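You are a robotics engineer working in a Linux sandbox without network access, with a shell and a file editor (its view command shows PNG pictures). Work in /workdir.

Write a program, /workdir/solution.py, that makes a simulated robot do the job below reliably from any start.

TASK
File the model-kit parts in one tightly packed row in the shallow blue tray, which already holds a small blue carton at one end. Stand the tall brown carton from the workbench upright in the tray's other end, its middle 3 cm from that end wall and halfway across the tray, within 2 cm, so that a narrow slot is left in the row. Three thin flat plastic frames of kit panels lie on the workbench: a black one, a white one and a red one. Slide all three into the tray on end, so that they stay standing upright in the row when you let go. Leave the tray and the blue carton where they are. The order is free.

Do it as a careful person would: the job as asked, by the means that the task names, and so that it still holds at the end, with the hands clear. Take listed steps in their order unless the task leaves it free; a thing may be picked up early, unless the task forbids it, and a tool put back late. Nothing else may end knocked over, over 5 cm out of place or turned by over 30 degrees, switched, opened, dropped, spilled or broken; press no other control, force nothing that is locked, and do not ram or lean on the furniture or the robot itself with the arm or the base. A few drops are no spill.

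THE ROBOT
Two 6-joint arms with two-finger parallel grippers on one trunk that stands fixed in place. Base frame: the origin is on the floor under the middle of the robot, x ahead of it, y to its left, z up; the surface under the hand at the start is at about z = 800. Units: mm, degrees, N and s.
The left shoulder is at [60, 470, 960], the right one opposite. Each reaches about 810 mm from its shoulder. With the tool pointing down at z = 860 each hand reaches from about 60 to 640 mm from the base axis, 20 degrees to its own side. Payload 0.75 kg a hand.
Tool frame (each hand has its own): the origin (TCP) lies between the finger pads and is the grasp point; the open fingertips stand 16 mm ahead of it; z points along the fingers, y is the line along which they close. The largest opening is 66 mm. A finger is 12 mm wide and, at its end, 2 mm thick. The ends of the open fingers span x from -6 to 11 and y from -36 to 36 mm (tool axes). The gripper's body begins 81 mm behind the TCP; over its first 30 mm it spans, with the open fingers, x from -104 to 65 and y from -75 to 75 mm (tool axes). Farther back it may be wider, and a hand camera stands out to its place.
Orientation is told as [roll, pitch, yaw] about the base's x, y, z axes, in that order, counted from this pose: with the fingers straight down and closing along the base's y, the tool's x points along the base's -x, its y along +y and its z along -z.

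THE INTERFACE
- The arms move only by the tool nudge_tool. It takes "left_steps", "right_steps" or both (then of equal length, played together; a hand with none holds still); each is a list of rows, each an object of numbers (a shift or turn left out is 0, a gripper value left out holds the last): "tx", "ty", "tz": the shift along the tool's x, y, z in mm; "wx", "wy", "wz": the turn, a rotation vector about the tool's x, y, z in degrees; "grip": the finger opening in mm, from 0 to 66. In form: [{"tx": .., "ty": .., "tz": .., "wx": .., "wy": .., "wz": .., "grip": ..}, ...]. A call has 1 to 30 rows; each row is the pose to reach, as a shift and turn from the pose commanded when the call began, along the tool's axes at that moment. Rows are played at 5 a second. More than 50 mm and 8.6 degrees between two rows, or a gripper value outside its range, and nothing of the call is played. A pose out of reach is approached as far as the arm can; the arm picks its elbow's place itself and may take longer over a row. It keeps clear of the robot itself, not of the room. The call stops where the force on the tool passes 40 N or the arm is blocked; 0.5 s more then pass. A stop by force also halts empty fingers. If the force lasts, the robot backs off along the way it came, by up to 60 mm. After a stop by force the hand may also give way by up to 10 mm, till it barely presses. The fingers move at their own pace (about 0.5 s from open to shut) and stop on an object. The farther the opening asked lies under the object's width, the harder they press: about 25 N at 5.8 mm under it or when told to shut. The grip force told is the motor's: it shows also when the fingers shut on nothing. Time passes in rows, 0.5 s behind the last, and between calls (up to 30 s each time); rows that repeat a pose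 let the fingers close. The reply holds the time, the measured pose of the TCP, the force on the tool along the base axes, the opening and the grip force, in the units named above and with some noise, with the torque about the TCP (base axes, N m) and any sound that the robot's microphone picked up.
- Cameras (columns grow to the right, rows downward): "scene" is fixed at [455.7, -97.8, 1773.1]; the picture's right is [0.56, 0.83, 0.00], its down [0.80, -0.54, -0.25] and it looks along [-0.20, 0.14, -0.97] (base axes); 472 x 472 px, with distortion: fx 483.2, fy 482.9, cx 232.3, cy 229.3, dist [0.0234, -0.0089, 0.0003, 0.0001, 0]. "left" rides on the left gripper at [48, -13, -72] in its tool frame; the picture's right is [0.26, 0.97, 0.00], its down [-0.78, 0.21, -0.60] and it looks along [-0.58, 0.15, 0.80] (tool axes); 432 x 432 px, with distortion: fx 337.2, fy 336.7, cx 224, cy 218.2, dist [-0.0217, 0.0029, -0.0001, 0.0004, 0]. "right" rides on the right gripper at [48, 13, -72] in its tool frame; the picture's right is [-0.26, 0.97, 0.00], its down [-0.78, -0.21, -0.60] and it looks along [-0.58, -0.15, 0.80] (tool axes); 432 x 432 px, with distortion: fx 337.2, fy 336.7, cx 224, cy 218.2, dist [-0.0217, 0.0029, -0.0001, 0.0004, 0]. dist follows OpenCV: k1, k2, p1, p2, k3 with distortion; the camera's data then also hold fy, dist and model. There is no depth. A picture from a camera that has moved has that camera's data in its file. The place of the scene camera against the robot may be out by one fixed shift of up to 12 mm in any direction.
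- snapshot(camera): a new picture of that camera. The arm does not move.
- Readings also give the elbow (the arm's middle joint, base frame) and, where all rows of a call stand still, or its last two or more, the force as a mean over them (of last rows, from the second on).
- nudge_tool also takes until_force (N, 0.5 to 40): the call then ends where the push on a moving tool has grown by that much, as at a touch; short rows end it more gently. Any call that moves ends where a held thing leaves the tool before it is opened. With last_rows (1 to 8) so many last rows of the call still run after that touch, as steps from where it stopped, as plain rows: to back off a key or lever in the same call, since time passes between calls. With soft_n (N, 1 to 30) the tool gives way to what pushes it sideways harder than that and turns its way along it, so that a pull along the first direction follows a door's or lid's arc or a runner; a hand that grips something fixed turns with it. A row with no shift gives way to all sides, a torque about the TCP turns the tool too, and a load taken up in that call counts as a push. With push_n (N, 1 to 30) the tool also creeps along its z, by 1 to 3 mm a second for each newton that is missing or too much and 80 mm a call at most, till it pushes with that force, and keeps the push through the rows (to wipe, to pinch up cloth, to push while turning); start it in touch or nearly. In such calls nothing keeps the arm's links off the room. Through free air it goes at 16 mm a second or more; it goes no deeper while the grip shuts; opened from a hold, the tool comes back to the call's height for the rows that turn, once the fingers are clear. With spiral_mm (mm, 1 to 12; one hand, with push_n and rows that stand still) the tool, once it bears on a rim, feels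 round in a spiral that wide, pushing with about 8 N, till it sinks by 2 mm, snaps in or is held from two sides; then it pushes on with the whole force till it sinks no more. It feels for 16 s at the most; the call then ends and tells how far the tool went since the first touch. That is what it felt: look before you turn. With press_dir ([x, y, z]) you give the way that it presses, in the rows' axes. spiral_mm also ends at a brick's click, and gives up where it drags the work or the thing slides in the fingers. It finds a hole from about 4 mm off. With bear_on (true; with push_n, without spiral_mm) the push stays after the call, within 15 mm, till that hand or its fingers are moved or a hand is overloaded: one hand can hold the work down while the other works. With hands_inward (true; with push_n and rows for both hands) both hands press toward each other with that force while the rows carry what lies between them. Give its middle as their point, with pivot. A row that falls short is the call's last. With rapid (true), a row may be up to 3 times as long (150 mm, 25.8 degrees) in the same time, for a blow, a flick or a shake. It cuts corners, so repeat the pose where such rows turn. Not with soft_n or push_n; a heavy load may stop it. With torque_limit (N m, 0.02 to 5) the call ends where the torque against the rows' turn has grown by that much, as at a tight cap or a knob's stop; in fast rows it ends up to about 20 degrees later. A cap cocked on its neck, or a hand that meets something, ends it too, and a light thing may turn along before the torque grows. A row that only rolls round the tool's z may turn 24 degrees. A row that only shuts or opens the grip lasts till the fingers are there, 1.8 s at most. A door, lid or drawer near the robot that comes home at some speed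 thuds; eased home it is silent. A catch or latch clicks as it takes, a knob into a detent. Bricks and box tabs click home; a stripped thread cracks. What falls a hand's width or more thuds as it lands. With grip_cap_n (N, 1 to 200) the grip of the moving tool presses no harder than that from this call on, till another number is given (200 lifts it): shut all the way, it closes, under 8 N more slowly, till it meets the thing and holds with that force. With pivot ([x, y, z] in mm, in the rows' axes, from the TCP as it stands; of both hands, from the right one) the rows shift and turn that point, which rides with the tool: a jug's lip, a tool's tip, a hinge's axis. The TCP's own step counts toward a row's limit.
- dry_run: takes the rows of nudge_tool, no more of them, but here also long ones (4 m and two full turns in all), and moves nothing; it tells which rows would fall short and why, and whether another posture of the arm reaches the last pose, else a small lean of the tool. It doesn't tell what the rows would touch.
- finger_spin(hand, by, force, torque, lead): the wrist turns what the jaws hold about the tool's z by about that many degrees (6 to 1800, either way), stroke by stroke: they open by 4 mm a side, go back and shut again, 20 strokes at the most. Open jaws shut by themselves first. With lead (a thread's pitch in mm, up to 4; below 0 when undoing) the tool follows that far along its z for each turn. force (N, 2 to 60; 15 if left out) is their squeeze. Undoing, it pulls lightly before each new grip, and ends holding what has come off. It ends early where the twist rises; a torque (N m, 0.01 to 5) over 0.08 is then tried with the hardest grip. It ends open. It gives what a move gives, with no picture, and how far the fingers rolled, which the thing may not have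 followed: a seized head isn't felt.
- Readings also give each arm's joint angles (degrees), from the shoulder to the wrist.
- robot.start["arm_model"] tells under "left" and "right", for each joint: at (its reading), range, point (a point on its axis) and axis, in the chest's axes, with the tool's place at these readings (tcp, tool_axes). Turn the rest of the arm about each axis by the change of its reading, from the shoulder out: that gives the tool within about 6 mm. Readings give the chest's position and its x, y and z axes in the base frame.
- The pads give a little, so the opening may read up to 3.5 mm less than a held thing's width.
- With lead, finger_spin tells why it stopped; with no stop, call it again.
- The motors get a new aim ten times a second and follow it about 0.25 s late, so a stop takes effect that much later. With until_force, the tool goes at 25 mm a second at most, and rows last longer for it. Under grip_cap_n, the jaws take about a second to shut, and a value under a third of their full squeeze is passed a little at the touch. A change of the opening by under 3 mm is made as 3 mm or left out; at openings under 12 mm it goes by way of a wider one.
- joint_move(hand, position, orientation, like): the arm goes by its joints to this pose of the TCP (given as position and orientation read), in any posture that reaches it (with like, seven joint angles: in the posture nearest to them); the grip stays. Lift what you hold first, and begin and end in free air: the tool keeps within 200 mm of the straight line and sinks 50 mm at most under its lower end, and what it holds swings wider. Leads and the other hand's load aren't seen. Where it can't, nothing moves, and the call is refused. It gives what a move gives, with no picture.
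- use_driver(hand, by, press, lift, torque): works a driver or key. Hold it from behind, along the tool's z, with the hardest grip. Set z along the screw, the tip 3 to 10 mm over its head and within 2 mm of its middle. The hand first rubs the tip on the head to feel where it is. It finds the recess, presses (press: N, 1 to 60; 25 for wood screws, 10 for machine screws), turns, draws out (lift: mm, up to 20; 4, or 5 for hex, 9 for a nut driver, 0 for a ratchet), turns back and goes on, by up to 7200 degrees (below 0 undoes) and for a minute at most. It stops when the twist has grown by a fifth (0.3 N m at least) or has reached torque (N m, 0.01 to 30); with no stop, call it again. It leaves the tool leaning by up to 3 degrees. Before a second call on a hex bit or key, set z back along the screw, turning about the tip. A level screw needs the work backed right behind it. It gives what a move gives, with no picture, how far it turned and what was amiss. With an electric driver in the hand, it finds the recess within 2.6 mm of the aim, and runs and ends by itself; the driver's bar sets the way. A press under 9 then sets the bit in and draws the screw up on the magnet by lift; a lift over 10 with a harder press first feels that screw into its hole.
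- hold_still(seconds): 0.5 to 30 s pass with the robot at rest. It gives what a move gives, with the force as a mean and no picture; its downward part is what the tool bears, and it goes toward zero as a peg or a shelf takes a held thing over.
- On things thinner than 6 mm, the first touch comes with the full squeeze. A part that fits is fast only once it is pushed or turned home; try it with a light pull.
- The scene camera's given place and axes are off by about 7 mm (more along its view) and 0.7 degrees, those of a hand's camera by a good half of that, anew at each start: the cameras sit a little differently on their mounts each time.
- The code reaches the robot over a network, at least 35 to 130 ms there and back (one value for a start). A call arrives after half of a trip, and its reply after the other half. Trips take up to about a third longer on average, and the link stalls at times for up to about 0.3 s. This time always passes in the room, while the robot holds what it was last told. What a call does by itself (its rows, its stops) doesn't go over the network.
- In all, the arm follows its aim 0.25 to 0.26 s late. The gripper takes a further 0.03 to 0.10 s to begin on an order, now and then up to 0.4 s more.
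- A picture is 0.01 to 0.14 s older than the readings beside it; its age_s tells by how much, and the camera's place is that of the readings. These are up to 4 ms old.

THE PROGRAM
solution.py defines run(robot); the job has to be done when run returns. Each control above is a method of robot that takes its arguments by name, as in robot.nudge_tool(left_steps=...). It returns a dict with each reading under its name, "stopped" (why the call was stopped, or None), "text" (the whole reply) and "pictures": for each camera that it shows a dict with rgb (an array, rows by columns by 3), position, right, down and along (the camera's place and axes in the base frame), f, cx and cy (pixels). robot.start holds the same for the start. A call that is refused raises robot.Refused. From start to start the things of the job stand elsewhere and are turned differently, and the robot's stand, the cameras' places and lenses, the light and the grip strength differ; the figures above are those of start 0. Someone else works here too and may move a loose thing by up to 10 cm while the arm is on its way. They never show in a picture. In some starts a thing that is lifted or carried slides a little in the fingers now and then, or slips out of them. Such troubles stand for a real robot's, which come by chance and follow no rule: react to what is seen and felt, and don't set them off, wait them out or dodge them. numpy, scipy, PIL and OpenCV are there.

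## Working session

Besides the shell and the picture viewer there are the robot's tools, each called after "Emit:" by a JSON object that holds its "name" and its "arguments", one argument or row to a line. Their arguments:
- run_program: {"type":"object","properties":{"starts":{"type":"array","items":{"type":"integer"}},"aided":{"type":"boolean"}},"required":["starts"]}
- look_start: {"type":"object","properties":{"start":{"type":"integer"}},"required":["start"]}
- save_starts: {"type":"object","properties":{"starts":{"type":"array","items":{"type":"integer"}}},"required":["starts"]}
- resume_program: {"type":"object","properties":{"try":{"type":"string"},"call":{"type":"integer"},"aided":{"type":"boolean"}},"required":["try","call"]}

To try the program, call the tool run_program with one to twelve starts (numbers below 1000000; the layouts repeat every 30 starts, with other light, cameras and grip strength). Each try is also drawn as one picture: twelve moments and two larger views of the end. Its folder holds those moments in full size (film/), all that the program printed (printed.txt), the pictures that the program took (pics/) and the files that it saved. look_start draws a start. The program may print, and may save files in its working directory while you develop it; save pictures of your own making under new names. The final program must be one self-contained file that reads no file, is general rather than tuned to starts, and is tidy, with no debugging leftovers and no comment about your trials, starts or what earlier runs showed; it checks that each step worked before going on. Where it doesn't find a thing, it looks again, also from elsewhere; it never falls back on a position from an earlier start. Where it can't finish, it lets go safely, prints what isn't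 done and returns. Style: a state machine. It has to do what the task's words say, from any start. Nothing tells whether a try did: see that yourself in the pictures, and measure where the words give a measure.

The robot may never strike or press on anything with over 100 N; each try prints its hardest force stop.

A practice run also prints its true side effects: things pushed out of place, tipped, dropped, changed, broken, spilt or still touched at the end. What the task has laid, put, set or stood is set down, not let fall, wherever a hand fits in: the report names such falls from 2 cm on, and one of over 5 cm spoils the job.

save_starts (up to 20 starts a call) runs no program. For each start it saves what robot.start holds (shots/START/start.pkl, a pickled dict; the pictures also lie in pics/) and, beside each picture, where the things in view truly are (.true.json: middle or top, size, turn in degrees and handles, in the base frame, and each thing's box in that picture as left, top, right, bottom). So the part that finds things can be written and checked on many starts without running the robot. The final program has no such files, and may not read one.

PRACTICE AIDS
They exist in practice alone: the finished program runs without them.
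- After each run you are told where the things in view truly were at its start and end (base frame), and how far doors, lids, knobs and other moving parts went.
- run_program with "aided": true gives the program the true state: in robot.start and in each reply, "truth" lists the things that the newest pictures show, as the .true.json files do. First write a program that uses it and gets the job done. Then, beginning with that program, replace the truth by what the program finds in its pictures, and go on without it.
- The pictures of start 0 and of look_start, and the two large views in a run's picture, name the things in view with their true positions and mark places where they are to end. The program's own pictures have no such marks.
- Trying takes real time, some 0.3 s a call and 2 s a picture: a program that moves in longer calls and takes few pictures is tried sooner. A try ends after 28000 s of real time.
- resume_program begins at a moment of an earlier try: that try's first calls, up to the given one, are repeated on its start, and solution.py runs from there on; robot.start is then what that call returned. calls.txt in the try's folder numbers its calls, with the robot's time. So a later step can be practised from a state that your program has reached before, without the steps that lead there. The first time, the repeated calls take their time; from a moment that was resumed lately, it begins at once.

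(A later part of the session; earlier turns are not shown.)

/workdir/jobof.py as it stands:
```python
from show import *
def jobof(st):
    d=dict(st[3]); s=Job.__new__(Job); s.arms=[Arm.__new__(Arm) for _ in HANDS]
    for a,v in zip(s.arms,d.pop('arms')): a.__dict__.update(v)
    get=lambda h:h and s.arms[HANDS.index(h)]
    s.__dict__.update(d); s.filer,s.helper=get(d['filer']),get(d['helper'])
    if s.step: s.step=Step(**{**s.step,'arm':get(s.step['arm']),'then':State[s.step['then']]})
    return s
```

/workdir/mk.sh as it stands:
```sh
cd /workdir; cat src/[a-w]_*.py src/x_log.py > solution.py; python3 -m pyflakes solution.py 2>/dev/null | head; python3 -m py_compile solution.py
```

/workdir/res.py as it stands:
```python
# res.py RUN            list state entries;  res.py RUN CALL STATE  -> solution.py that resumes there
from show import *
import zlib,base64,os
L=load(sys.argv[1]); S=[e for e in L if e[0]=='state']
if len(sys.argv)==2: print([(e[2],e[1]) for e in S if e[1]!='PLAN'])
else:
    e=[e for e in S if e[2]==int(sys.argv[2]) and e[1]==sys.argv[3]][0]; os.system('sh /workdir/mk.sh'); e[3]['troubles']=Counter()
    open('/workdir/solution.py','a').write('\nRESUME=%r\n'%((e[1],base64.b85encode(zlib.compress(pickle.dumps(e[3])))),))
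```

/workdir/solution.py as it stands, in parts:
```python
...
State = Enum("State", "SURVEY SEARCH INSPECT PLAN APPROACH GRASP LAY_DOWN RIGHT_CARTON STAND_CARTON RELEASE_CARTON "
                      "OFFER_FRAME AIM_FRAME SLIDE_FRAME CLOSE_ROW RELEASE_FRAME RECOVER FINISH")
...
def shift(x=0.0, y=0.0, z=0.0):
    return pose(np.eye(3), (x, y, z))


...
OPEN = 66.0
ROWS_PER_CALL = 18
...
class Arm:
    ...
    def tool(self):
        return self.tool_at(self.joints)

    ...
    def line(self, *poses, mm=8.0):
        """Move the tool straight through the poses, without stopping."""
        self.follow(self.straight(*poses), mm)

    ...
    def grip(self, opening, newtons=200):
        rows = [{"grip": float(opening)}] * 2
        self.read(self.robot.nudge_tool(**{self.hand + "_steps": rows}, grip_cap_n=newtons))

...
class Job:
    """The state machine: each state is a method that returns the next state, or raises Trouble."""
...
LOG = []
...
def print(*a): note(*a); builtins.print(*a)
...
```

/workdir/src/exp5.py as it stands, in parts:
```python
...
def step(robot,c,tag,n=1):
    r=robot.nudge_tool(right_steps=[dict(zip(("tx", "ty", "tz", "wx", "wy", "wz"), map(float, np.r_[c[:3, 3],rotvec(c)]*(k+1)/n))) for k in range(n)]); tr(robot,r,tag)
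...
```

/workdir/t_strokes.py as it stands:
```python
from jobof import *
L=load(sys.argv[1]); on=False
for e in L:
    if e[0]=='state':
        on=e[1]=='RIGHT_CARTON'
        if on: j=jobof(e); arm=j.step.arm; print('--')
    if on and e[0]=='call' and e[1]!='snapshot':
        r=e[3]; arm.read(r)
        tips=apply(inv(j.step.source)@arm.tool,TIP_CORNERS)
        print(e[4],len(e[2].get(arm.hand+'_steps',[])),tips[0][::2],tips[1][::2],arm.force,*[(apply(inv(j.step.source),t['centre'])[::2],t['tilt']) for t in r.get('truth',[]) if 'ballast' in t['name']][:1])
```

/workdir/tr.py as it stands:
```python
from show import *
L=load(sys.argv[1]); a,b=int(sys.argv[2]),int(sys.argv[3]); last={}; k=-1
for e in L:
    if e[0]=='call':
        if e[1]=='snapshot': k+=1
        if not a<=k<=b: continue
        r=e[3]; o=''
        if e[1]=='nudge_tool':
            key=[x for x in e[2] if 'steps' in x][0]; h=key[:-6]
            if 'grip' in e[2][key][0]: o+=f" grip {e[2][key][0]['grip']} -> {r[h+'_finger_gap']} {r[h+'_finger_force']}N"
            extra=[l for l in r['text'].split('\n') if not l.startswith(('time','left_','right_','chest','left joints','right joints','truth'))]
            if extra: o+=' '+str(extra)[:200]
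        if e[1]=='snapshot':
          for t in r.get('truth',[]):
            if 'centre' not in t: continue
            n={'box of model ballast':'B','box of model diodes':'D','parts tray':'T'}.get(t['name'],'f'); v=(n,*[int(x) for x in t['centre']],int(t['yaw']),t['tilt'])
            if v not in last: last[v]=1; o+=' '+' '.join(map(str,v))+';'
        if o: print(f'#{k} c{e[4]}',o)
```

Emit:
{"name": "run_program", "arguments": {
  "starts": [60,61,62,63,64,65,66,67],
  "aided": true
}}

```text
start 60: the program ran to its end; ended at 209 s after 90 calls; force stops 0; side effects: none; picture: runs/029_start60/film.png
truly, at the start (base frame, mm): box of model ballast middle [413.0, 262.0, 845.0], turned 0.0 degrees; sprue of kit panels middle [405.0, -192.0, 801.0], turned 55.0 degrees; helping-hands stand middle [650.0, 86.0, 851.0], turned -92.0 degrees; sprue of kit panels middle [274.0, 143.0, 801.0], turned -66.0 degrees; sprue of kit panels middle [328.0, 344.0, 801.0], turned -77.0 degrees; box of model diodes middle [400.0, -30.0, 839.0], turned -90.0 degrees; parts tray middle [400.0, 0.0, 812.0], turned -90.0 degrees; small craft mat middle [554.0, -72.0, 803.0], turned -90.0 degrees; magnifier middle [569.0, 84.0, 856.0], turned to -0.2 degrees (shut -5.0, open 95.0); yellow strip lead middle [665.0, -101.0, 881.0]; magnifier wing nut middle [626.0, 80.0, 886.0], turned to 0.0 degrees (shut -180.0, open 90.0); clip arm middle [664.0, 26.0, 921.0], turned to -0.0 degrees (shut -60.0, open 60.0); blue strip lead middle [654.0, -38.0, 846.0]; wired light strip middle [676.0, 18.0, 947.0], turned -97.0 degrees; crocodile clip middle [674.0, 23.0, 927.0], turned to -0.1 degrees (shut 0.0, open 26.0); pliers handle middle [644.0, -164.0,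 828.0], turned to 34.0 degrees (shut 0.0, open 50.0)
truly, at the end (base frame, mm): box of model ballast middle [403.0, 30.0, 861.0], turned 0.0 degrees; sprue of kit panels middle [405.0, -192.0, 801.0], turned 55.0 degrees; helping-hands stand middle [650.0, 86.0, 851.0], turned -92.0 degrees; sprue of kit panels middle [274.0, 143.0, 801.0], turned -66.0 degrees; sprue of kit panels middle [328.0, 344.0, 801.0], turned -77.0 degrees; model wall panel middle [410.0, -700.0, 801.0], turned -90.0 degrees; sponge middle [290.0, -780.0, 816.0]; model entrance steps middle [530.0, 510.0, 806.0], turned -86.0 degrees; wire spool middle [609.0, -679.0, 815.0], turned 60.0 degrees; model platform panel middle [410.0, -860.0, 801.0], turned -90.0 degrees; soldering iron middle [702.0, 535.0, 842.0], turned -90.0 degrees; art brush middle [500.0, -820.0, 805.0], turned -92.0 degrees; green circuit board middle [625.0, 452.0, 801.0], turned -98.0 degrees; notched model roof middle [570.0, 350.0, 810.0], turned -84.0 degrees
truly, parts that move: magnifier turns from -5 (shut) to 95 (open) degrees: -0.2 at the start, -0.2 to -0.2 on the way, -0.2 at the end; magnifier wing nut turns from -180 (shut) to 90 (open) degrees: 0 at the start, 0 to 0 on the way, 0 at the end; clip arm turns from -60 (shut) to 60 (open) degrees: -0 at the start, -0 to -0 on the way, -0 at the end; crocodile clip turns from 0 (shut) to 26 (open) degrees: -0.1 at the start, -0.1 to -0.1 on the way, -0.1 at the end; pliers handle turns from 0 (shut) to 50 (open) degrees: 34 at the start, 34 to 34 on the way, 34 at the end; spare clamp pin turns from -50 (shut) to 50 (open) degrees: -0 at the start, -0 to -0 on the way, -0 at the end; spare-clamp wing nut turns from -180 (shut) to 90 (open) degrees: -0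 at the start, -0 to -0 on the way, -0 at the end; stand cross bar turns from -60 (shut) to 60 (open) degrees: -0 at the start, -0 to -0 on the way, -0 at the end
forced drop at 5
STAND_CARTON: dropped
SEARCH: found nothing more that can be picked up
SEARCH: found nothing more that can be picked up
Not done. Missing from the row: brown, white, red, black

start 61: the program ran to its end; ended at 187 s after 106 calls; force stops 0; side effects: none; picture: runs/029_start61/film.png
truly, at the start (base frame, mm): box of model ballast middle [528.0, 209.0, 845.0], turned 0.0 degrees; sprue of kit panels middle [320.0, -224.0, 801.0], turned 13.0 degrees; helping-hands stand middle [700.0, 86.0, 851.0], turned -91.0 degrees; sprue of kit panels middle [359.0, 147.0, 801.0], turned 8.0 degrees; sprue of kit panels middle [354.0, 378.0, 801.0], turned 172.0 degrees; box of model diodes middle [450.0, -30.0, 839.0], turned -90.0 degrees; parts tray middle [450.0, 0.0, 812.0], turned -90.0 degrees; small craft mat middle [604.0, -72.0, 803.0], turned -90.0 degrees; magnifier middle [619.0, 85.0, 856.0], turned to -0.2 degrees (shut -5.0, open 95.0); yellow strip lead middle [715.0, -101.0, 881.0]; clip wing nut middle [697.0, 37.0, 895.0], turned to 0.0 degrees (shut -180.0, open 90.0); magnifier wing nut middle [675.0, 81.0, 886.0], turned to 0.0 degrees (shut -180.0, open 90.0); clip arm middle [714.0, 26.0, 921.0], turned to -0.0 degrees (shut -60.0, open 60.0); wired light strip middle [726.0, 18.0, 947.0], turned -97.0 degrees; crocodile clip middle [724.0, 24.0, 927.0], turned to -0.1 degrees (shut 0.0, open 26.0); blue strip lead middle [704.0, -38.0, 846.0]
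truly, at the end (base frame, mm): box of model ballast middle [450.0, 37.0, 849.0], turned 0.0 degrees; sprue of kit panels middle [320.0, -224.0, 801.0], turned 13.0 degrees; helping-hands stand middle [700.0, 86.0, 851.0], turned -91.0 degrees; sprue of kit panels middle [359.0, 147.0, 801.0], turned 8.0 degrees; sprue of kit panels middle [354.0, 378.0, 801.0], turned 172.0 degrees; model wall panel middle [460.0, -700.0, 801.0], turned -90.0 degrees; sponge middle [340.0, -780.0, 816.0]; model entrance steps middle [580.0, 510.0, 806.0], turned -86.0 degrees; model platform panel middle [460.0, -860.0, 801.0], turned -90.0 degrees
truly, parts that move: magnifier turns from -5 (shut) to 95 (open) degrees: -0.2 at the start, -0.2 to -0.2 on the way, -0.2 at the end; clip wing nut turns from -180 (shut) to 90 (open) degrees: 0 at the start, 0 to 0 on the way, 0 at the end; magnifier wing nut turns from -180 (shut) to 90 (open) degrees: 0 at the start, 0 to 0 on the way, 0 at the end; clip arm turns from -60 (shut) to 60 (open) degrees: -0 at the start, -0 to -0 on the way, -0 at the end; crocodile clip turns from 0 (shut) to 26 (open) degrees: -0.1 at the start, -0.1 to -0.1 on the way, -0.1 at the end; spare clamp pin turns from -50 (shut) to 50 (open) degrees: -0 at the start, -0 to -0 on the way, -0 at the end; spare-clamp wing nut turns from -180 (shut) to 90 (open) degrees: -0 at the start, -0 to -0 on the way, -0 at the end; stand cross bar turns from -60 (shut) to 60 (open) degrees: -0 at the start, -0 to -0 on the way, -0 at the end
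forced drop at 30
STAND_CARTON: stopped in row 8 (left hand): the held thing left the tool
Not done. Missing from the row: white, red, black

start 62: the program ran to its end; ended at 446 s after 214 calls; force stops 0; side effects: none; picture: runs/029_start62/film.png
truly, at the start (base frame, mm): box of model ballast middle [410.0, 165.0, 845.0], turned 0.0 degrees; parts tray top [400.0, -50.0, 804.0], turned -90.0 degrees; sprue of kit panels middle [264.0, -339.0, 801.0], turned 3.0 degrees; helping-hands stand middle [650.0, 36.0, 851.0], turned -92.0 degrees; sprue of kit panels middle [269.0, 29.0, 801.0], turned -40.0 degrees; sprue of kit panels middle [325.0, 339.0, 801.0], turned -39.0 degrees; box of model diodes middle [400.0, -80.0, 839.0], turned -90.0 degrees; parts tray middle [400.0, -50.0, 812.0], turned -90.0 degrees; small craft mat middle [554.0, -122.0, 803.0], turned -90.0 degrees; magnifier middle [569.0, 34.0, 856.0], turned to -0.2 degrees (shut -5.0, open 95.0); magnifier wing nut middle [625.0, 30.0, 886.0], turned to 0.0 degrees (shut -180.0, open 90.0); clip wing nut middle [647.0, -13.0, 895.0], turned to 0.0 degrees (shut -180.0, open 90.0); clip arm middle [664.0, -24.0, 921.0], turned to -0.0 degrees (shut -60.0, open 60.0); wired light strip middle [676.0, -32.0, 947.0], turned -97.0 degrees; crocodile clip middle [674.0, -27.0, 927.0], turned to -0.1 degrees (shut 0.0, open 26.0); yellow strip lead middle [664.0, -151.0, 881.0]
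truly, at the end (base frame, mm): box of model ballast middle [404.0, -13.0, 849.0], turned 0.0 degrees; sprue of kit panels middle [264.0, -339.0, 801.0], turned 3.0 degrees; helping-hands stand middle [650.0, 36.0, 851.0], turned -92.0 degrees; sprue of kit panels middle [269.0, 29.0, 801.0], turned -40.0 degrees; sprue of kit panels middle [325.0, 339.0, 801.0], turned -39.0 degrees; model wall panel middle [410.0, -750.0, 801.0], turned -90.0 degrees; model entrance steps middle [530.0, 460.0, 806.0], turned -86.0 degrees; sponge middle [290.0, -830.0, 816.0]; wire spool middle [608.0, -729.0, 815.0], turned 60.0 degrees
truly, parts that move: magnifier turns from -5 (shut) to 95 (open) degrees: -0.2 at the start, -0.2 to -0.2 on the way, -0.2 at the end; magnifier wing nut turns from -180 (shut) to 90 (open) degrees: 0 at the start, 0 to 0 on the way, 0 at the end; clip wing nut turns from -180 (shut) to 90 (open) degrees: 0 at the start, 0 to 0 on the way, 0 at the end; clip arm turns from -60 (shut) to 60 (open) degrees: -0 at the start, -0 to -0 on the way, -0 at the end; crocodile clip turns from 0 (shut) to 26 (open) degrees: -0.1 at the start, -0.1 to -0.1 on the way, -0.1 at the end; spare clamp pin turns from -50 (shut) to 50 (open) degrees: -0 at the start, -0 to -0 on the way, -0 at the end; spare-clamp wing nut turns from -180 (shut) to 90 (open) degrees: -0 at the start, -0 to -0 on the way, -0 at the end; stand cross bar turns from -60 (shut) to 60 (open) degrees: -0 at the start, -0 to -0 on the way, -0 at the end
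forced drop at 40
STAND_CARTON: dropped
Not done. Missing from the row: white, red, black

start 63: the program ran to its end; ended at 202 s after 88 calls; force stops 0; side effects: none; picture: runs/029_start63/film.png
truly, at the start (base frame, mm): box of model ballast middle [404.0, 156.0, 845.0], turned 0.0 degrees; parts tray top [400.0, -50.0, 804.0], turned -90.0 degrees; sprue of kit panels middle [284.0, -350.0, 801.0], turned -144.0 degrees; helping-hands stand middle [650.0, 36.0, 851.0], turned -92.0 degrees; sprue of kit panels middle [252.0, 132.0, 801.0], turned 69.0 degrees; sprue of kit panels middle [367.0, 264.0, 801.0], turned 59.0 degrees; box of model diodes middle [400.0, -80.0, 839.0], turned -90.0 degrees; parts tray middle [400.0, -50.0, 812.0], turned -90.0 degrees; small craft mat middle [554.0, -122.0, 803.0], turned -90.0 degrees; magnifier middle [569.0, 34.0, 856.0], turned to -0.2 degrees (shut -5.0, open 95.0); clip wing nut middle [647.0, -13.0, 895.0], turned to 0.0 degrees (shut -180.0, open 90.0); magnifier wing nut middle [625.0, 30.0, 886.0], turned to 0.0 degrees (shut -180.0, open 90.0); yellow strip lead middle [664.0, -151.0, 881.0]; clip arm middle [664.0, -24.0, 921.0], turned to -0.0 degrees (shut -60.0, open 60.0); blue strip lead middle [654.0, -88.0, 846.0]; wired light strip middle [676.0, -32.0, 947.0], turned -97.0 degrees
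truly, at the end (base frame, mm): box of model ballast middle [399.0, -21.0, 861.0], turned 0.0 degrees; sprue of kit panels middle [284.0, -350.0, 801.0], turned -144.0 degrees; helping-hands stand middle [650.0, 36.0, 851.0], turned -92.0 degrees; sprue of kit panels middle [252.0, 132.0, 801.0], turned 69.0 degrees; sprue of kit panels middle [367.0, 264.0, 801.0], turned 59.0 degrees; model wall panel middle [410.0, -750.0, 801.0], turned -90.0 degrees; model entrance steps middle [530.0, 460.0, 806.0], turned -86.0 degrees; sponge middle [290.0, -830.0, 816.0]; wire spool middle [608.0, -729.0, 815.0], turned 60.0 degrees
truly, parts that move: magnifier turns from -5 (shut) to 95 (open) degrees: -0.2 at the start, -0.2 to -0.2 on the way, -0.2 at the end; clip wing nut turns from -180 (shut) to 90 (open) degrees: 0 at the start, 0 to 0 on the way, 0 at the end; magnifier wing nut turns from -180 (shut) to 90 (open) degrees: 0 at the start, 0 to 0 on the way, 0 at the end; clip arm turns from -60 (shut) to 60 (open) degrees: -0 at the start, -0 to -0 on the way, -0 at the end; spare clamp pin turns from -50 (shut) to 50 (open) degrees: -0 at the start, -0 to -0 on the way, -0 at the end; spare-clamp wing nut turns from -180 (shut) to 90 (open) degrees: -0 at the start, -0 to -0 on the way, -0 at the end; stand cross bar turns from -60 (shut) to 60 (open) degrees: -0 at the start, -0 to -0 on the way, -0 at the end; bar wing nut turns from -180 (shut) to 90 (open) degrees: -0 at the start, -0 to -0 on the way, -0 at the end
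forced drop at 5
STAND_CARTON: dropped
APPROACH: the left camera does not show the brown one where it was
APPROACH: the left camera does not show the brown one where it was
APPROACH: the left camera does not show the brown one where it was
APPROACH: the left camera does not show the brown one where it was
Not done. Missing from the row: brown, white, red, black

start 64: the program ran to its end; ended at 417 s after 195 calls; force stops 0; side effects: box ballast was dropped, not set down; picture: runs/029_start64/film.png
truly, at the start (base frame, mm): box of model ballast middle [420.0, 276.0, 845.0], turned 0.0 degrees; parts tray top [400.0, 0.0, 804.0], turned -90.0 degrees; sprue of kit panels middle [296.0, -27.0, 801.0], turned -173.0 degrees; helping-hands stand middle [650.0, 86.0, 851.0], turned -92.0 degrees; sprue of kit panels middle [282.0, 238.0, 801.0], turned 158.0 degrees; sprue of kit panels middle [294.0, 361.0, 801.0], turned 135.0 degrees; box of model diodes middle [400.0, -30.0, 839.0], turned -90.0 degrees; parts tray middle [400.0, 0.0, 812.0], turned -90.0 degrees; notched model roof middle [570.0, 350.0, 810.0], turned -84.0 degrees; magnifier middle [569.0, 84.0, 856.0], turned to -0.2 degrees (shut -5.0, open 95.0); model entrance steps middle [530.0, 510.0, 806.0], turned -86.0 degrees; small craft mat middle [554.0, -72.0, 803.0], turned -90.0 degrees; magnifier wing nut middle [626.0, 80.0, 886.0], turned to 0.0 degrees (shut -180.0, open 90.0); spare-clamp wing nut middle [639.0, 169.0, 863.0], turned to -0.0 degrees (shut -180.0, open 90.0); green circuit board middle [625.0, 452.0, 801.0], turned -98.0 degrees; clip wing nut middle [647.0, 37.0, 895.0], turned to 0.0 degrees (shut -180.0, open 90.0)
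truly, at the end (base frame, mm): box of model ballast middle [418.0, 217.0, 845.0], turned -9.0 degrees; sprue of kit panels middle [284.0, -61.0, 801.0], turned -151.0 degrees; helping-hands stand middle [650.0, 86.0, 851.0], turned -92.0 degrees; sprue of kit panels middle [282.0, 238.0, 801.0], turned 158.0 degrees; sprue of kit panels middle [294.0, 361.0, 801.0], turned 135.0 degrees; model wall panel middle [410.0, -700.0, 801.0], turned -90.0 degrees; sponge middle [290.0, -780.0, 816.0]; model entrance steps middle [530.0, 510.0, 806.0], turned -86.0 degrees; wire spool middle [530.0, 766.0, 815.0], turned 10.0 degrees; wire spool middle [609.0, -679.0, 815.0], turned 60.0 degrees; model platform panel middle [410.0, -860.0, 801.0], turned -90.0 degrees; cotton rag middle [353.0, 878.0, 801.0], its own corners [[246.0, 975.0, 801.0], [254.0, 777.0, 801.0], [453.0, 785.0, 801.0], [445.0, 982.0, 801.0]], 100% lying open; art brush middle [500.0, -820.0, 805.0], turned -92.0 degrees; soldering iron middle [702.0, 535.0, 842.0], turned -90.0 degrees; wire spool middle [542.0, 830.0, 815.0], turned -90.0 degrees; green circuit board middle [625.0, 452.0, 801.0], turned -98.0 degrees
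truly, parts that move: magnifier turns from -5 (shut) to 95 (open) degrees: -0.2 at the start, -0.2 to -0.2 on the way, -0.2 at the end; magnifier wing nut turns from -180 (shut) to 90 (open) degrees: 0 at the start, 0 to 0 on the way, 0 at the end; spare-clamp wing nut turns from -180 (shut) to 90 (open) degrees: -0 at the start, -0 to -0 on the way, -0 at the end; clip wing nut turns from -180 (shut) to 90 (open) degrees: 0 at the start, 0 to 0 on the way, 0 at the end; clip arm turns from -60 (shut) to 60 (open) degrees: -0 at the start, -0 to -0 on the way, -0 at the end; pliers handle turns from 0 (shut) to 50 (open) degrees: 34 at the start, 34 to 34 on the way, 34 at the end; stand cross bar turns from -60 (shut) to 60 (open) degrees: -0 at the start, -0 to -0 on the way, -0 at the end; bar wing nut turns from -180 (shut) to 90 (open) degrees: -0 at the start, -0 to -0 on the way, -0 at the end
APPROACH: the left camera does not show the brown one where it was
APPROACH: the left camera does not show the brown one where it was
forced drop at 30
STAND_CARTON: dropped
Not done. Missing from the row: brown, white, red, black

start 65: the program ran to its end; ended at 144 s after 63 calls; force stops 0; side effects: none; picture: runs/029_start65/film.png
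truly, at the start (base frame, mm): box of model ballast middle [392.0, 229.0, 845.0], turned 0.0 degrees; parts tray top [400.0, -50.0, 804.0], turned -90.0 degrees; sprue of kit panels middle [315.0, -312.0, 801.0], turned -114.0 degrees; helping-hands stand middle [650.0, 36.0, 851.0], turned -91.0 degrees; sprue of kit panels middle [372.0, 112.0, 801.0], turned -145.0 degrees; sprue of kit panels middle [268.0, 193.0, 801.0], turned 113.0 degrees; box of model diodes middle [400.0, -80.0, 839.0], turned -90.0 degrees; parts tray middle [400.0, -50.0, 812.0], turned -90.0 degrees; small craft mat middle [554.0, -122.0, 803.0], turned -90.0 degrees; magnifier middle [569.0, 35.0, 856.0], turned to -0.2 degrees (shut -5.0, open 95.0); yellow strip lead middle [665.0, -151.0, 881.0]; clip wing nut middle [647.0, -13.0, 895.0], turned to 0.0 degrees (shut -180.0, open 90.0); clip arm middle [664.0, -24.0, 921.0], turned to -0.0 degrees (shut -60.0, open 60.0); wired light strip middle [676.0, -32.0, 947.0], turned -97.0 degrees; magnifier wing nut middle [625.0, 31.0, 886.0], turned to 0.0 degrees (shut -180.0, open 90.0); crocodile clip middle [674.0, -26.0, 927.0], turned to -0.1 degrees (shut 0.0, open 26.0)
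truly, at the end (base frame, mm): box of model ballast middle [404.0, -21.0, 861.0], turned 0.0 degrees; parts tray top [400.0, -51.0, 804.0], turned -90.0 degrees; sprue of kit panels middle [315.0, -312.0, 801.0], turned -114.0 degrees; helping-hands stand middle [650.0, 36.0, 851.0], turned -91.0 degrees; sprue of kit panels middle [372.0, 112.0, 801.0], turned -145.0 degrees; sprue of kit panels middle [268.0, 193.0, 801.0], turned 113.0 degrees; model wall panel middle [410.0, -750.0, 801.0], turned -90.0 degrees; model entrance steps middle [530.0, 460.0, 806.0], turned -86.0 degrees; sponge middle [290.0, -830.0, 816.0]; wire spool middle [609.0, -729.0, 815.0], turned 60.0 degrees
truly, parts that move: magnifier turns from -5 (shut) to 95 (open) degrees: -0.2 at the start, -0.2 to -0.2 on the way, -0.2 at the end; clip wing nut turns from -180 (shut) to 90 (open) degrees: 0 at the start, 0 to 0 on the way, 0 at the end; clip arm turns from -60 (shut) to 60 (open) degrees: -0 at the start, -0 to -0 on the way, -0 at the end; magnifier wing nut turns from -180 (shut) to 90 (open) degrees: 0 at the start, 0 to 0 on the way, 0 at the end; crocodile clip turns from 0 (shut) to 26 (open) degrees: -0.1 at the start, -0.1 to -0.1 on the way, -0.1 at the end; spare-clamp wing nut turns from -180 (shut) to 90 (open) degrees: -0 at the start, -0 to -0 on the way, -0 at the end; spare clamp pin turns from -50 (shut) to 50 (open) degrees: -0 at the start, -0 to -0 on the way, -0 at the end; stand cross bar turns from -60 (shut) to 60 (open) degrees: -0 at the start, -0 to -0 on the way, -0 at the end
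forced drop at 20
STAND_CARTON: dropped
APPROACH: the left camera does not show the brown one where it was
SEARCH: found nothing more that can be picked up
SEARCH: found nothing more that can be picked up
Not done. Missing from the row: brown, white, red, black

start 66: the program ran to its end; ended at 482 s after 211 calls; force stops 0; side effects: box ballast tipped; box ballast was dropped, not set down; picture: runs/029_start66/film.png
truly, at the start (base frame, mm): box of model ballast middle [448.0, 107.0, 845.0], turned 0.0 degrees; sprue of kit panels middle [237.0, -154.0, 801.0], turned -167.0 degrees; helping-hands stand middle [650.0, 36.0, 851.0], turned -91.0 degrees; sprue of kit panels middle [264.0, 125.0, 801.0], turned 128.0 degrees; sprue of kit panels middle [277.0, 272.0, 801.0], turned 82.0 degrees; box of model diodes middle [400.0, -80.0, 839.0], turned -90.0 degrees; parts tray middle [400.0, -50.0, 812.0], turned -90.0 degrees; magnifier middle [569.0, 35.0, 856.0], turned to -0.2 degrees (shut -5.0, open 95.0); small craft mat middle [554.0, -122.0, 803.0], turned -90.0 degrees; magnifier wing nut middle [625.0, 31.0, 886.0], turned to 0.0 degrees (shut -180.0, open 90.0); clip wing nut middle [647.0, -13.0, 895.0], turned to 0.0 degrees (shut -180.0, open 90.0); clip arm middle [664.0, -24.0, 921.0], turned to -0.0 degrees (shut -60.0, open 60.0); wired light strip middle [676.0, -32.0, 947.0], turned -97.0 degrees; crocodile clip middle [674.0, -26.0, 927.0], turned to -0.1 degrees (shut 0.0, open 26.0); blue strip lead middle [654.0, -88.0, 846.0]; stand cross bar middle [650.0, 47.0, 876.0], turned to -0.0 degrees (shut -60.0, open 60.0)
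truly, at the end (base frame, mm): box of model ballast middle [456.0, 306.0, 826.0], turned 0.0 degrees; parts tray top [400.0, -50.0, 804.0], turned -90.0 degrees; sprue of kit panels middle [237.0, -154.0, 801.0], turned -167.0 degrees; helping-hands stand middle [650.0, 36.0, 851.0], turned -91.0 degrees; sprue of kit panels middle [264.0, 125.0, 801.0], turned 128.0 degrees; sprue of kit panels middle [277.0, 272.0, 801.0], turned 82.0 degrees; model wall panel middle [410.0, -750.0, 801.0], turned -90.0 degrees; model entrance steps middle [530.0, 460.0, 806.0], turned -86.0 degrees; wire spool middle [530.0, 717.0, 815.0], turned 10.0 degrees; sponge middle [290.0, -830.0, 816.0]; cotton rag middle [353.0, 828.0, 801.0], its own corners [[246.0, 925.0, 801.0], [254.0, 727.0, 801.0], [453.0, 735.0, 801.0], [445.0, 932.0, 801.0]], 100% lying open; wire spool middle [542.0, 780.0, 815.0], turned -90.0 degrees; wire spool middle [609.0, -729.0, 815.0], turned 60.0 degrees
truly, parts that move: magnifier turns from -5 (shut) to 95 (open) degrees: -0.2 at the start, -0.2 to -0.2 on the way, -0.2 at the end; magnifier wing nut turns from -180 (shut) to 90 (open) degrees: 0 at the start, 0 to 0 on the way, 0 at the end; clip wing nut turns from -180 (shut) to 90 (open) degrees: 0 at the start, 0 to 0 on the way, 0 at the end; clip arm turns from -60 (shut) to 60 (open) degrees: -0 at the start, -0 to -0 on the way, -0 at the end; crocodile clip turns from 0 (shut) to 26 (open) degrees: -0.1 at the start, -0.1 to -0.1 on the way, -0.1 at the end; stand cross bar turns from -60 (shut) to 60 (open) degrees: -0 at the start, -0 to -0 on the way, -0 at the end; pliers handle turns from 0 (shut) to 50 (open) degrees: 34 at the start, 34 to 34 on the way, 34 at the end; spare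 clamp pin turns from -50 (shut) to 50 (open) degrees: -0 at the start, -0 to -0 on the way, -0 at the end
GRASP: stopped in row 6 (left hand): the held thing left the tool
forced drop at 30
STAND_CARTON: dropped
Not done. Missing from the row: brown, white, red, black

start 67: the program ran to its end; ended at 174 s after 93 calls; force stops 0; side effects: none; picture: runs/029_start67/film.png
truly, at the start (base frame, mm): box of model ballast middle [416.0, 204.0, 845.0], turned 0.0 degrees; parts tray top [500.0, -50.0, 804.0], turned -90.0 degrees; sprue of kit panels middle [445.0, -188.0, 801.0], turned -121.0 degrees; helping-hands stand middle [750.0, 36.0, 851.0], turned -91.0 degrees; sprue of kit panels middle [397.0, 7.0, 801.0], turned 6.0 degrees; sprue of kit panels middle [334.0, 144.0, 801.0], turned -5.0 degrees; box of model diodes middle [500.0, -80.0, 839.0], turned -90.0 degrees; parts tray middle [500.0, -50.0, 812.0], turned -90.0 degrees; small craft mat middle [654.0, -122.0, 803.0], turned -90.0 degrees; magnifier middle [669.0, 35.0, 856.0], turned to -0.2 degrees (shut -5.0, open 95.0); notched model roof middle [670.0, 300.0, 810.0], turned -84.0 degrees; spare clamp pin middle [729.0, 119.0, 851.0], turned to -0.0 degrees (shut -50.0, open 50.0); spare-clamp wing nut middle [739.0, 119.0, 863.0], turned to -0.0 degrees (shut -180.0, open 90.0); magnifier wing nut middle [725.0, 31.0, 886.0], turned to 0.0 degrees (shut -180.0, open 90.0); clip wing nut middle [747.0, -13.0, 895.0], turned to 0.0 degrees (shut -180.0, open 90.0); model entrance steps middle [630.0, 460.0, 806.0], turned -86.0 degrees
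truly, at the end (base frame, mm): box of model ballast middle [502.0, -11.0, 849.0], turned 0.0 degrees; sprue of kit panels middle [445.0, -188.0, 801.0], turned -121.0 degrees; helping-hands stand middle [750.0, 36.0, 851.0], turned -91.0 degrees; sprue of kit panels middle [397.0, 7.0, 801.0], turned 6.0 degrees; sprue of kit panels middle [334.0, 144.0, 801.0], turned -5.0 degrees; sponge middle [390.0, -830.0, 816.0]; model wall panel middle [510.0, -750.0, 801.0], turned -90.0 degrees; model entrance steps middle [630.0, 460.0, 806.0], turned -86.0 degrees; wire spool middle [630.0, 717.0, 815.0], turned 10.0 degrees
truly, parts that move: magnifier turns from -5 (shut) to 95 (open) degrees: -0.2 at the start, -0.2 to -0.2 on the way, -0.2 at the end; spare clamp pin turns from -50 (shut) to 50 (open) degrees: -0 at the start, -0 to -0 on the way, -0 at the end; spare-clamp wing nut turns from -180 (shut) to 90 (open) degrees: -0 at the start, -0 to -0 on the way, -0 at the end; magnifier wing nut turns from -180 (shut) to 90 (open) degrees: 0 at the start, 0 to 0 on the way, 0 at the end; clip wing nut turns from -180 (shut) to 90 (open) degrees: 0 at the start, 0 to 0 on the way, 0 at the end; clip arm turns from -60 (shut) to 60 (open) degrees: -0 at the start, -0 to -0 on the way, -0 at the end; stand cross bar turns from -60 (shut) to 60 (open) degrees: -0 at the start, -0 to -0 on the way, -0 at the end; bar wing nut turns from -180 (shut) to 90 (open) degrees: -0 at the start, -0 to -0 on the way, -0 at the end
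forced drop at 5
STAND_CARTON: stopped in row 7 (left hand): the held thing left the tool
Not done. Missing from the row: white, red, black
```

```bash
cd /workdir && for s in 62 64 66; do echo == $s; python3 show.py 029_start$s | grep -E "fallen|brown \[" | sed -E 's/\| (white|red|black) \[[^]]*\] [0-9. ]*//g' | cut -c1-150; done; for s in 60 63 65; do python3 tr.py 029_start$s 6 14 | grep -E "B|D"; done; python3 show.py 029_start67 | tail -8; python3 tr.py 029_start67 8 40 | tail -8
```

```text
== 62
#0 c5 | tray [391 -56 0] 0.80 0.94 | brown [400 164 0] 0.61 0.92 | INSPECT
#3 c18 | brown [405 168 0] 0.64 0.93 | PLAN | step brown left STAND_CARTON 1.00 25 [397 -14 0] | APPROACH
#8 c45 | fallen [400.2 84.9 801.7 -0.2 0. 89.8] 0.94 0.64 | PLAN | step brown left RIGHT_CARTON 0.21 0 None | APPROACH
#12 c65 | fallen [411.7 135.8 803.7 -0. 0. 80.9] 0.89 0.71 | PLAN | step brown left RIGHT_CARTON 0.95 10 None | APPROACH
#16 c84 | fallen [413.8 161.8 804.4 -0.1 0.1 83.6] 0.95 0.71 | PLAN | step brown left RIGHT_CARTON 1.00 10 None | APPROACH
#20 c103 | fallen [421.9 183.6 803.4 0. -0. 77.5] 0.90 0.70 | PLAN | step brown left RIGHT_CARTON 1.00 10 None | APPROACH
#24 c122 | fallen [427.7 209.5 804.4 0. 0. 77.6] 0.92 0.75 | PLAN | step brown left RIGHT_CARTON 1.00 10 None | APPROACH
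#28 c141 | fallen [437.3 229.6 804.2 0.1 0.2 72.9] 0.94 0.59 | PLAN | step brown left RIGHT_CARTON 1.00 10 None | APPROACH
#32 c161 | brown [428 199 162] 0.86 0.73 | PLAN | step brown left STAND_CARTON 1.00 25 [397 -14 0] | APPROACH
== 64
#0 c4 | tray [410 -4 0] 0.76 0.98 | brown [429 275 0] 0.93 0.81 | INSPECT
#3 c17 | brown [435 286 0] 0.90 0.82 | PLAN | step black left LAY_DOWN 0.52 30 [302 -54 -59] | APPROACH
#9 c47 | brown [436 286 0] 0.91 0.81 | PLAN | step brown left STAND_CARTON 1.00 25 [416 42 0] | APPROACH
#12 c61 | fallen [421. 388. 799.2 -0.4 -0.6 87.6] 0.64 0.82 | PLAN | step brown left RIGHT_CARTON 1.00 10 None | APPROACH
#14 c69 | brown [421 380 1] 0.90 0.81 | PLAN | step brown left STAND_CARTON 0.97 20 [416 42 0] | APPROACH
#19 c95 | fallen [416.4 138.8 803.4 -0.3 -0.2 90.5] 0.91 0.73 | PLAN | step brown left RIGHT_CARTON 0.15 0 None | APPROACH
#23 c117 | fallen [423.9 186. 804.3 -0. 0.2 83. ] 0.99 0.82 | PLAN | step brown left RIGHT_CARTON 1.00 10 None | APPROACH
#27 c136 | fallen [430.5 208.4 803.7 -0. -0.2 79.7] 0.99 0.80 | PLAN | step brown left RIGHT_CARTON 1.00 10 None | APPROACH
#31 c156 | fallen [432.7 229.1 815.8 -0.4 0.5 81.1] 1.00 0.83 | PLAN | step brown left RIGHT_CARTON 1.00 10 None | APPROACH
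#35 c175 | fallen [438.3 258.4 803.8 0.5 0.2 80.9] 1.00 0.85 | PLAN | step brown left RIGHT_CARTON 1.00 10 None | APPROACH
#39 c195 | brown [432 227 171] 0.99 0.77 | PLAN | Not done. Missing from the row: brown, white, red, black
== 66
#0 c4 | tray [410 -34 0] 0.82 0.82 | brown [459 121 0] 1.00 1.00 | INSPECT
#3 c18 | brown [456 111 0] 1.00 1.00 | PLAN | step brown left STAND_CARTON 1.00 25 [408 -6 0] | APPROACH
#8 c43 | brown [457 112 0] 1.00 1.00 | PLAN | step brown left STAND_CARTON 1.00 25 [408 -6 0] | APPROACH
#13 c70 | fallen [407.6 82.9 796.6 -0.1 -0. 92.1] 0.94 0.80 | PLAN | step brown left RIGHT_CARTON 0.06 0 None | APPROACH
#17 c90 | fallen [463.5 85.6 795.1 -0.1 -0.1 92.5] 0.99 0.72 | PLAN | step brown left RIGHT_CARTON 0.11 0 None | APPROACH
#21 c111 | fallen [464.7 132.9 794.5 0.4 -0.6 91.1] 0.98 0.83 | PLAN | step brown left RIGHT_CARTON 0.31 10 None | APPROACH
#25 c133 | fallen [465.7 178.5 798. -0.2 -0. 92.5] 0.81 0.69 | PLAN | step brown left RIGHT_CARTON 0.31 5 None | APPROACH
#29 c153 | fallen [464.7 229. 797. -0.3 -0.1 95.3] 0.89 0.67 | PLAN | step brown left RIGHT_CARTON 0.82 10 None | APPROACH
#33 c172 | fallen [464.8 254.2 797.7 -0.1 -0.1 93.3] 0.92 0.67 | PLAN | step brown left RIGHT_CARTON 1.00 10 None | APPROACH
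#37 c192 | fallen [463.5 279.8 797.6 -0.2 -0.2 92.7] 0.89 0.64 | PLAN | step brown left RIGHT_CARTON 1.00 10 None | APPROACH
#41 c211 | fallen [465.2 307.7 797.8 -0.1 -0.2 89.8] 0.82 0.71 | PLAN | Not done. Missing from the row: brown, white, red, black
#6 c27  B 413 262 845 0 0; f 405 -192 801 55 0; f 274 143 801 -66 0; f 328 344 801 -77 0; D 400 -30 839 -90 0; T 400 0 812 -90 0;
#8 c44  B 403 30 861 0 22;
#10 c50  D 400 -33 839 -90 0; T 401 -1 812 -90 0;
#6 c30  B 404 156 845 0 0; f 284 -350 801 -144 0; f 252 132 801 69 0; f 367 264 801 59 0; D 400 -80 839 -90 0; T 400 -50 812 -90 0;
#8 c49  B 399 -21 861 0 22;
#9 c53  D 401 -83 839 -90 0; T 400 -51 812 -90 0;
#6 c29  B 392 229 845 0 0; f 315 -312 801 -114 0; f 372 112 801 -145 0; f 268 193 801 113 0; D 400 -80 839 -90 0; T 400 -50 812 -90 0;
#8 c45  B 404 -21 861 0 22;
#9 c49  D 400 -83 839 -90 0; T 400 -51 812 -90 0;
#12 c57 <brown 0.93 1.00> | [-1.1 2.7 -1.9] | miss [0.5 0.8 -0.8 0.3 0.1 -0.5] | GRASP | STAND_CARTON
#13 c63 <blue 0.88 0.80> <brown 0.79 0.56> | carton [-0.3 32.8 41.4 0.2 0. -0.6] [504.9 -53.6]
#14 c66 <blue 0.90 0.82> <brown 0.78 0.53> | carton [-0.1 31.9 37.1 -0.2 0.2 -0.2] [504.9 -53.6]
#15 c69 <blue 0.90 0.82> <brown 0.77 0.57> | carton [0.1 32.6 31.8 0.3 0.1 0.4] [504.9 -53.5]
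#16 c76 <blue 0.90 0.81> <brown 0.79 0.64> | carton [-0.7 32. 15.1 0.3 0.1 0.2] [504.7 -53.5]
#17 c79 <blue 0.91 0.81> <brown 0.71 0.61> | carton [0.8 38. 3.1 -0.4 0.2 -0. ] [504.4 -51.9] | RELEASE_CARTON
#18 c90 <blue 0.90 0.81> <brown 0.93 0.79> | carton [1.2 37.7 3.9 -0.2 0.1 0.1] [504.6 -52. ] | SURVEY
#19 c93 | white [402 3 95] 1.00 1.00 | red [340 140 84] 0.94 0.94 | black [449 -191 148] 1.00 0.99 | PLAN | Not done. Missing from the row: white, red, black
#13 c63  B 500 -18 887 -1 0;
#14 c66  B 500 -19 883 0 0;
#15 c69  B 500 -19 878 0 0;
#16 c76  B 499 -19 861 0 0;
#17 c79  B 501 -11 849 -1 0; D 500 -78 839 -90 0; T 500 -48 812 -90 0;
#17 c84  grip 60.0 -> 59.6 0.1N
#17 c86  grip 66.0 -> 65.5 0.1N
#18 c90  B 502 -11 849 0 0;
```

```bash
cd /workdir && python3 t_strokes.py 029_start66 | sed -n 8,36p
```

```text
--
103 2 [-64.4  55.2] [-64.5  57.6] [ 2.5 -4.6  3.1] (array([-3.2, 25. ]), 90)
104 18 [-47.9  43.6] [-47.9  46.2] [ 18.8 -23.6  -2.5] (array([-0.2, 25. ]), 90)
105 18 [-3.3 45.7] [-3.2 48.4] [ 14.5 -19.6  -0.7] (array([42.8, 25. ]), 90)
106 6 [-10.9  41. ] [-10.9  43.7] [-13.6  17.3   0.2] (array([42.8, 25. ]), 90)
107 14 [-10.9 126.6] [-10.7 129.3] [ 0.6 -0.2 -8.3] (array([42.8, 25. ]), 90)
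108 2 [-11.2 129.4] [-11.1 132.1] [-1.3  1.5 -8.1] (array([42.8, 25. ]), 90)
--
125 2 [-64.6  59.7] [-61.7  64.6] [  8.9 -12.9  -6.1] (array([-4.4, 25. ]), 90)
126 18 [-54.4  36.2] [-51.5  41. ] [ 13.6 -21.4  -4.1] (array([-4.4, 25. ]), 90)
127 18 [-8.2 37.4] [-5.3 42.3] [ 11.4 -17.7  -4. ] (array([40.6, 25. ]), 90)
128 8 [-12.9  36.1] [-10.   40.9] [-10.9  16.3   2.1] (array([43.6, 25. ]), 90)
129 14 [-13.7 114.3] [-10.8 119.1] [-0.6  0.1 -9.5] (array([43.6, 25. ]), 90)
130 2 [-13.8 115.8] [-10.8 120.6] [-0.2  0.9 -8.7] (array([43.6, 25. ]), 90)
--
145 2 [-65.8  64.3] [-62.6  66.8] [-1.3 -2.  -7.7] (array([-2., 25.]), 90)
146 18 [-58.8  35. ] [-55.6  37.5] [ 15.8 -18.5  -4.8] (array([-2., 25.]), 90)
147 18 [-11.   37.2] [-7.8 39.7] [ 13.8 -15.2  -1.6] (array([42.1, 25. ]), 90)
148 10 [-11.1  35.3] [-8.  37.9] [-12.9  13.5   0.6] (array([49.1, 25. ]), 90)
149 14 [-12.6 113.3] [ -9.4 115.8] [ 1.1  0.7 -9.6] (array([49.1, 25. ]), 90)
150 2 [-12.9 115.1] [ -9.7 117.7] [ 6.3 -5.4 -6.2] (array([49.1, 25. ]), 90)
--
164 2 [-41.4  59.4] [-31.9  61. ] [ 0.9 -0.4  3.5] (array([-0.6, 25. ]), 90)
165 18 [-63.5  48.8] [-53.9  50.3] [-12.6   9.1  13.9] (array([-14.8,  41. ]), 66)
166 18 [-82.4  18. ] [-72.8  19.7] [-16.8  14.9   0.2] (array([24.2, 25. ]), 90)
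167 5 [-91.1  20.9] [-81.5  22.6] [-16.3  15.6  -0.7] (array([24.2, 25. ]), 90)
168 14 [-92.  100.9] [-82.4 102.6] [ 1.2  0.  -8.9] (array([24.2, 25. ]), 90)
169 2 [-92.7 102. ] [-83.1 103.6] [-0.9 -0.2 -8.4] (array([24.2, 25. ]), 90)
--
```

```bash
cd /workdir && cat > hook_tip.py <<'E'
def _tilt(): return [t['tilt'] for t in [e for e in LOG if e[0] == 'call'][-1][3]['truth'] if 'ballast' in t['name']][0]
def _rc(self):
    global ROWS_PER_CALL
    arm = self.step.arm
    arm.grip(0, 10)
    P = lambda x, z: self.step.source @ shift(x + 37, 0, z - 35) @ self.step.grasp
    mm, *v = VAR.pop(0)
    arm.line(P(*v[0]), mm=4)
    if mm:
        arm.line(*[P(*p) for p in v[1:]], mm=mm)
    else:
        for x in range(-64, -84, -2):
            T = P(x, v[1][1] + (x + 64) * 0.35); arm.line(T, mm=3)
            if arm.tool[2, 3] < T[2, 3] + 6: break
        print('slip at', x, _tilt())
        arm.line(P(x + 10, 14), mm=5)
    arm.line(P(-110, 19), mm=5)
    print(mm, v, _tilt())
    arm.line(P(-110, 78))
    if _tilt() < 10: arm.line(P(-20, 78), mm=8)
    arm.line(shift(z=40) @ arm.tool)
    arm.grip(OPEN)
    return State.SURVEY if VAR else State.FINISH
Job.right_carton = _rc
E
python3 res.py 029_start62 | cut -c1-420;  python3 res.py 029_start62 75 RIGHT_CARTON; cat hook_tip.py >> solution.py; cat >> solution.py <<'E'
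VAR = 3*[[0,(-41,36),(0,34)], [20,(-42, 36), (-70, 29), (-110, 18)], [40,(-42, 36), (-70, 29), (-110, 18)]]
E
```

```text
[(0, 'SURVEY'), (5, 'INSPECT'), (17, 'SURVEY'), (18, 'APPROACH'), (32, 'GRASP'), (35, 'STAND_CARTON'), (37, 'RECOVER'), (40, 'SURVEY'), (45, 'APPROACH'), (56, 'RIGHT_CARTON'), (62, 'SURVEY'), (65, 'APPROACH'), (75, 'RIGHT_CARTON'), (81, 'SURVEY'), (84, 'APPROACH'), (94, 'RIGHT_CARTON'), (100, 'SURVEY'), (103, 'APPROACH'), (113, 'RIGHT_CARTON'), (119, 'SURVEY'), (122, 'APPROACH'), (132, 'RIGHT_CARTON'), (138, 'SURVEY'
```

Emit:
{"name": "resume_program", "arguments": {
  "try": "029_start62",
  "call": 75,
  "aided": true
}}

```text
start 62: the program ran to its end; ended at 873 s after 476 calls; force stops 0; side effects: none; picture: runs/030_start62/film.png
truly, at the start (base frame, mm): box of model ballast middle [410.0, 165.0, 845.0], turned 0.0 degrees; parts tray top [400.0, -50.0, 804.0], turned -90.0 degrees; sprue of kit panels middle [264.0, -339.0, 801.0], turned 3.0 degrees; helping-hands stand middle [650.0, 36.0, 851.0], turned -92.0 degrees; sprue of kit panels middle [269.0, 29.0, 801.0], turned -40.0 degrees; sprue of kit panels middle [325.0, 339.0, 801.0], turned -39.0 degrees; box of model diodes middle [400.0, -80.0, 839.0], turned -90.0 degrees; parts tray middle [400.0, -50.0, 812.0], turned -90.0 degrees; small craft mat middle [554.0, -122.0, 803.0], turned -90.0 degrees; magnifier middle [569.0, 34.0, 856.0], turned to -0.2 degrees (shut -5.0, open 95.0); magnifier wing nut middle [625.0, 30.0, 886.0], turned to 0.0 degrees (shut -180.0, open 90.0); clip wing nut middle [647.0, -13.0, 895.0], turned to 0.0 degrees (shut -180.0, open 90.0); clip arm middle [664.0, -24.0, 921.0], turned to -0.0 degrees (shut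 -60.0, open 60.0); wired light strip middle [676.0, -32.0, 947.0], turned -97.0 degrees; crocodile clip middle [674.0, -27.0, 927.0], turned to -0.1 degrees (shut 0.0, open 26.0); yellow strip lead middle [664.0, -151.0, 881.0]
truly, at the end (base frame, mm): box of model ballast middle [405.0, -13.0, 849.0], turned 0.0 degrees; sprue of kit panels middle [404.0, -39.0, 849.0], turned 180.0 degrees; helping-hands stand middle [650.0, 36.0, 851.0], turned -92.0 degrees; sprue of kit panels middle [403.0, -42.0, 849.0], turned 180.0 degrees; sprue of kit panels middle [404.0, -47.0, 849.0], turned 180.0 degrees; model wall panel middle [410.0, -750.0, 801.0], turned -90.0 degrees; model entrance steps middle [530.0, 460.0, 806.0], turned -86.0 degrees; sponge middle [290.0, -830.0, 816.0]; wire spool middle [608.0, -729.0, 815.0], turned 60.0 degrees
truly, parts that move: magnifier turns from -5 (shut) to 95 (open) degrees: -0.2 at the start, -0.2 to -0.2 on the way, -0.2 at the end; magnifier wing nut turns from -180 (shut) to 90 (open) degrees: 0 at the start, 0 to 0 on the way, 0 at the end; clip wing nut turns from -180 (shut) to 90 (open) degrees: 0 at the start, 0 to 0 on the way, 0 at the end; clip arm turns from -60 (shut) to 60 (open) degrees: -0 at the start, -0 to -0 on the way, -0 at the end; crocodile clip turns from 0 (shut) to 26 (open) degrees: -0.1 at the start, -0.1 to -0.1 on the way, -0.1 at the end; spare clamp pin turns from -50 (shut) to 50 (open) degrees: -0 at the start, -0 to -0 on the way, -0 at the end; spare-clamp wing nut turns from -180 (shut) to 90 (open) degrees: -0 at the start, -0 to -0 on the way, -0 at the end; stand cross bar turns from -60 (shut) to 60 (open) degrees: -0 at the start, -0 to -0 on the way, -0 at the end
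slip at -66 90
0 [(-41, 36), (0, 34)] 90
20 [(-42, 36), (-70, 29), (-110, 18)] 0
40 [(-42, 36), (-70, 29), (-110, 18)] 0
slip at -70 39
0 [(-41, 36), (0, 34)] 90
20 [(-42, 36), (-70, 29), (-110, 18)] 0
OFFER_FRAME: stopped in row 11 (right hand): the held thing left the tool
The row is complete.
```

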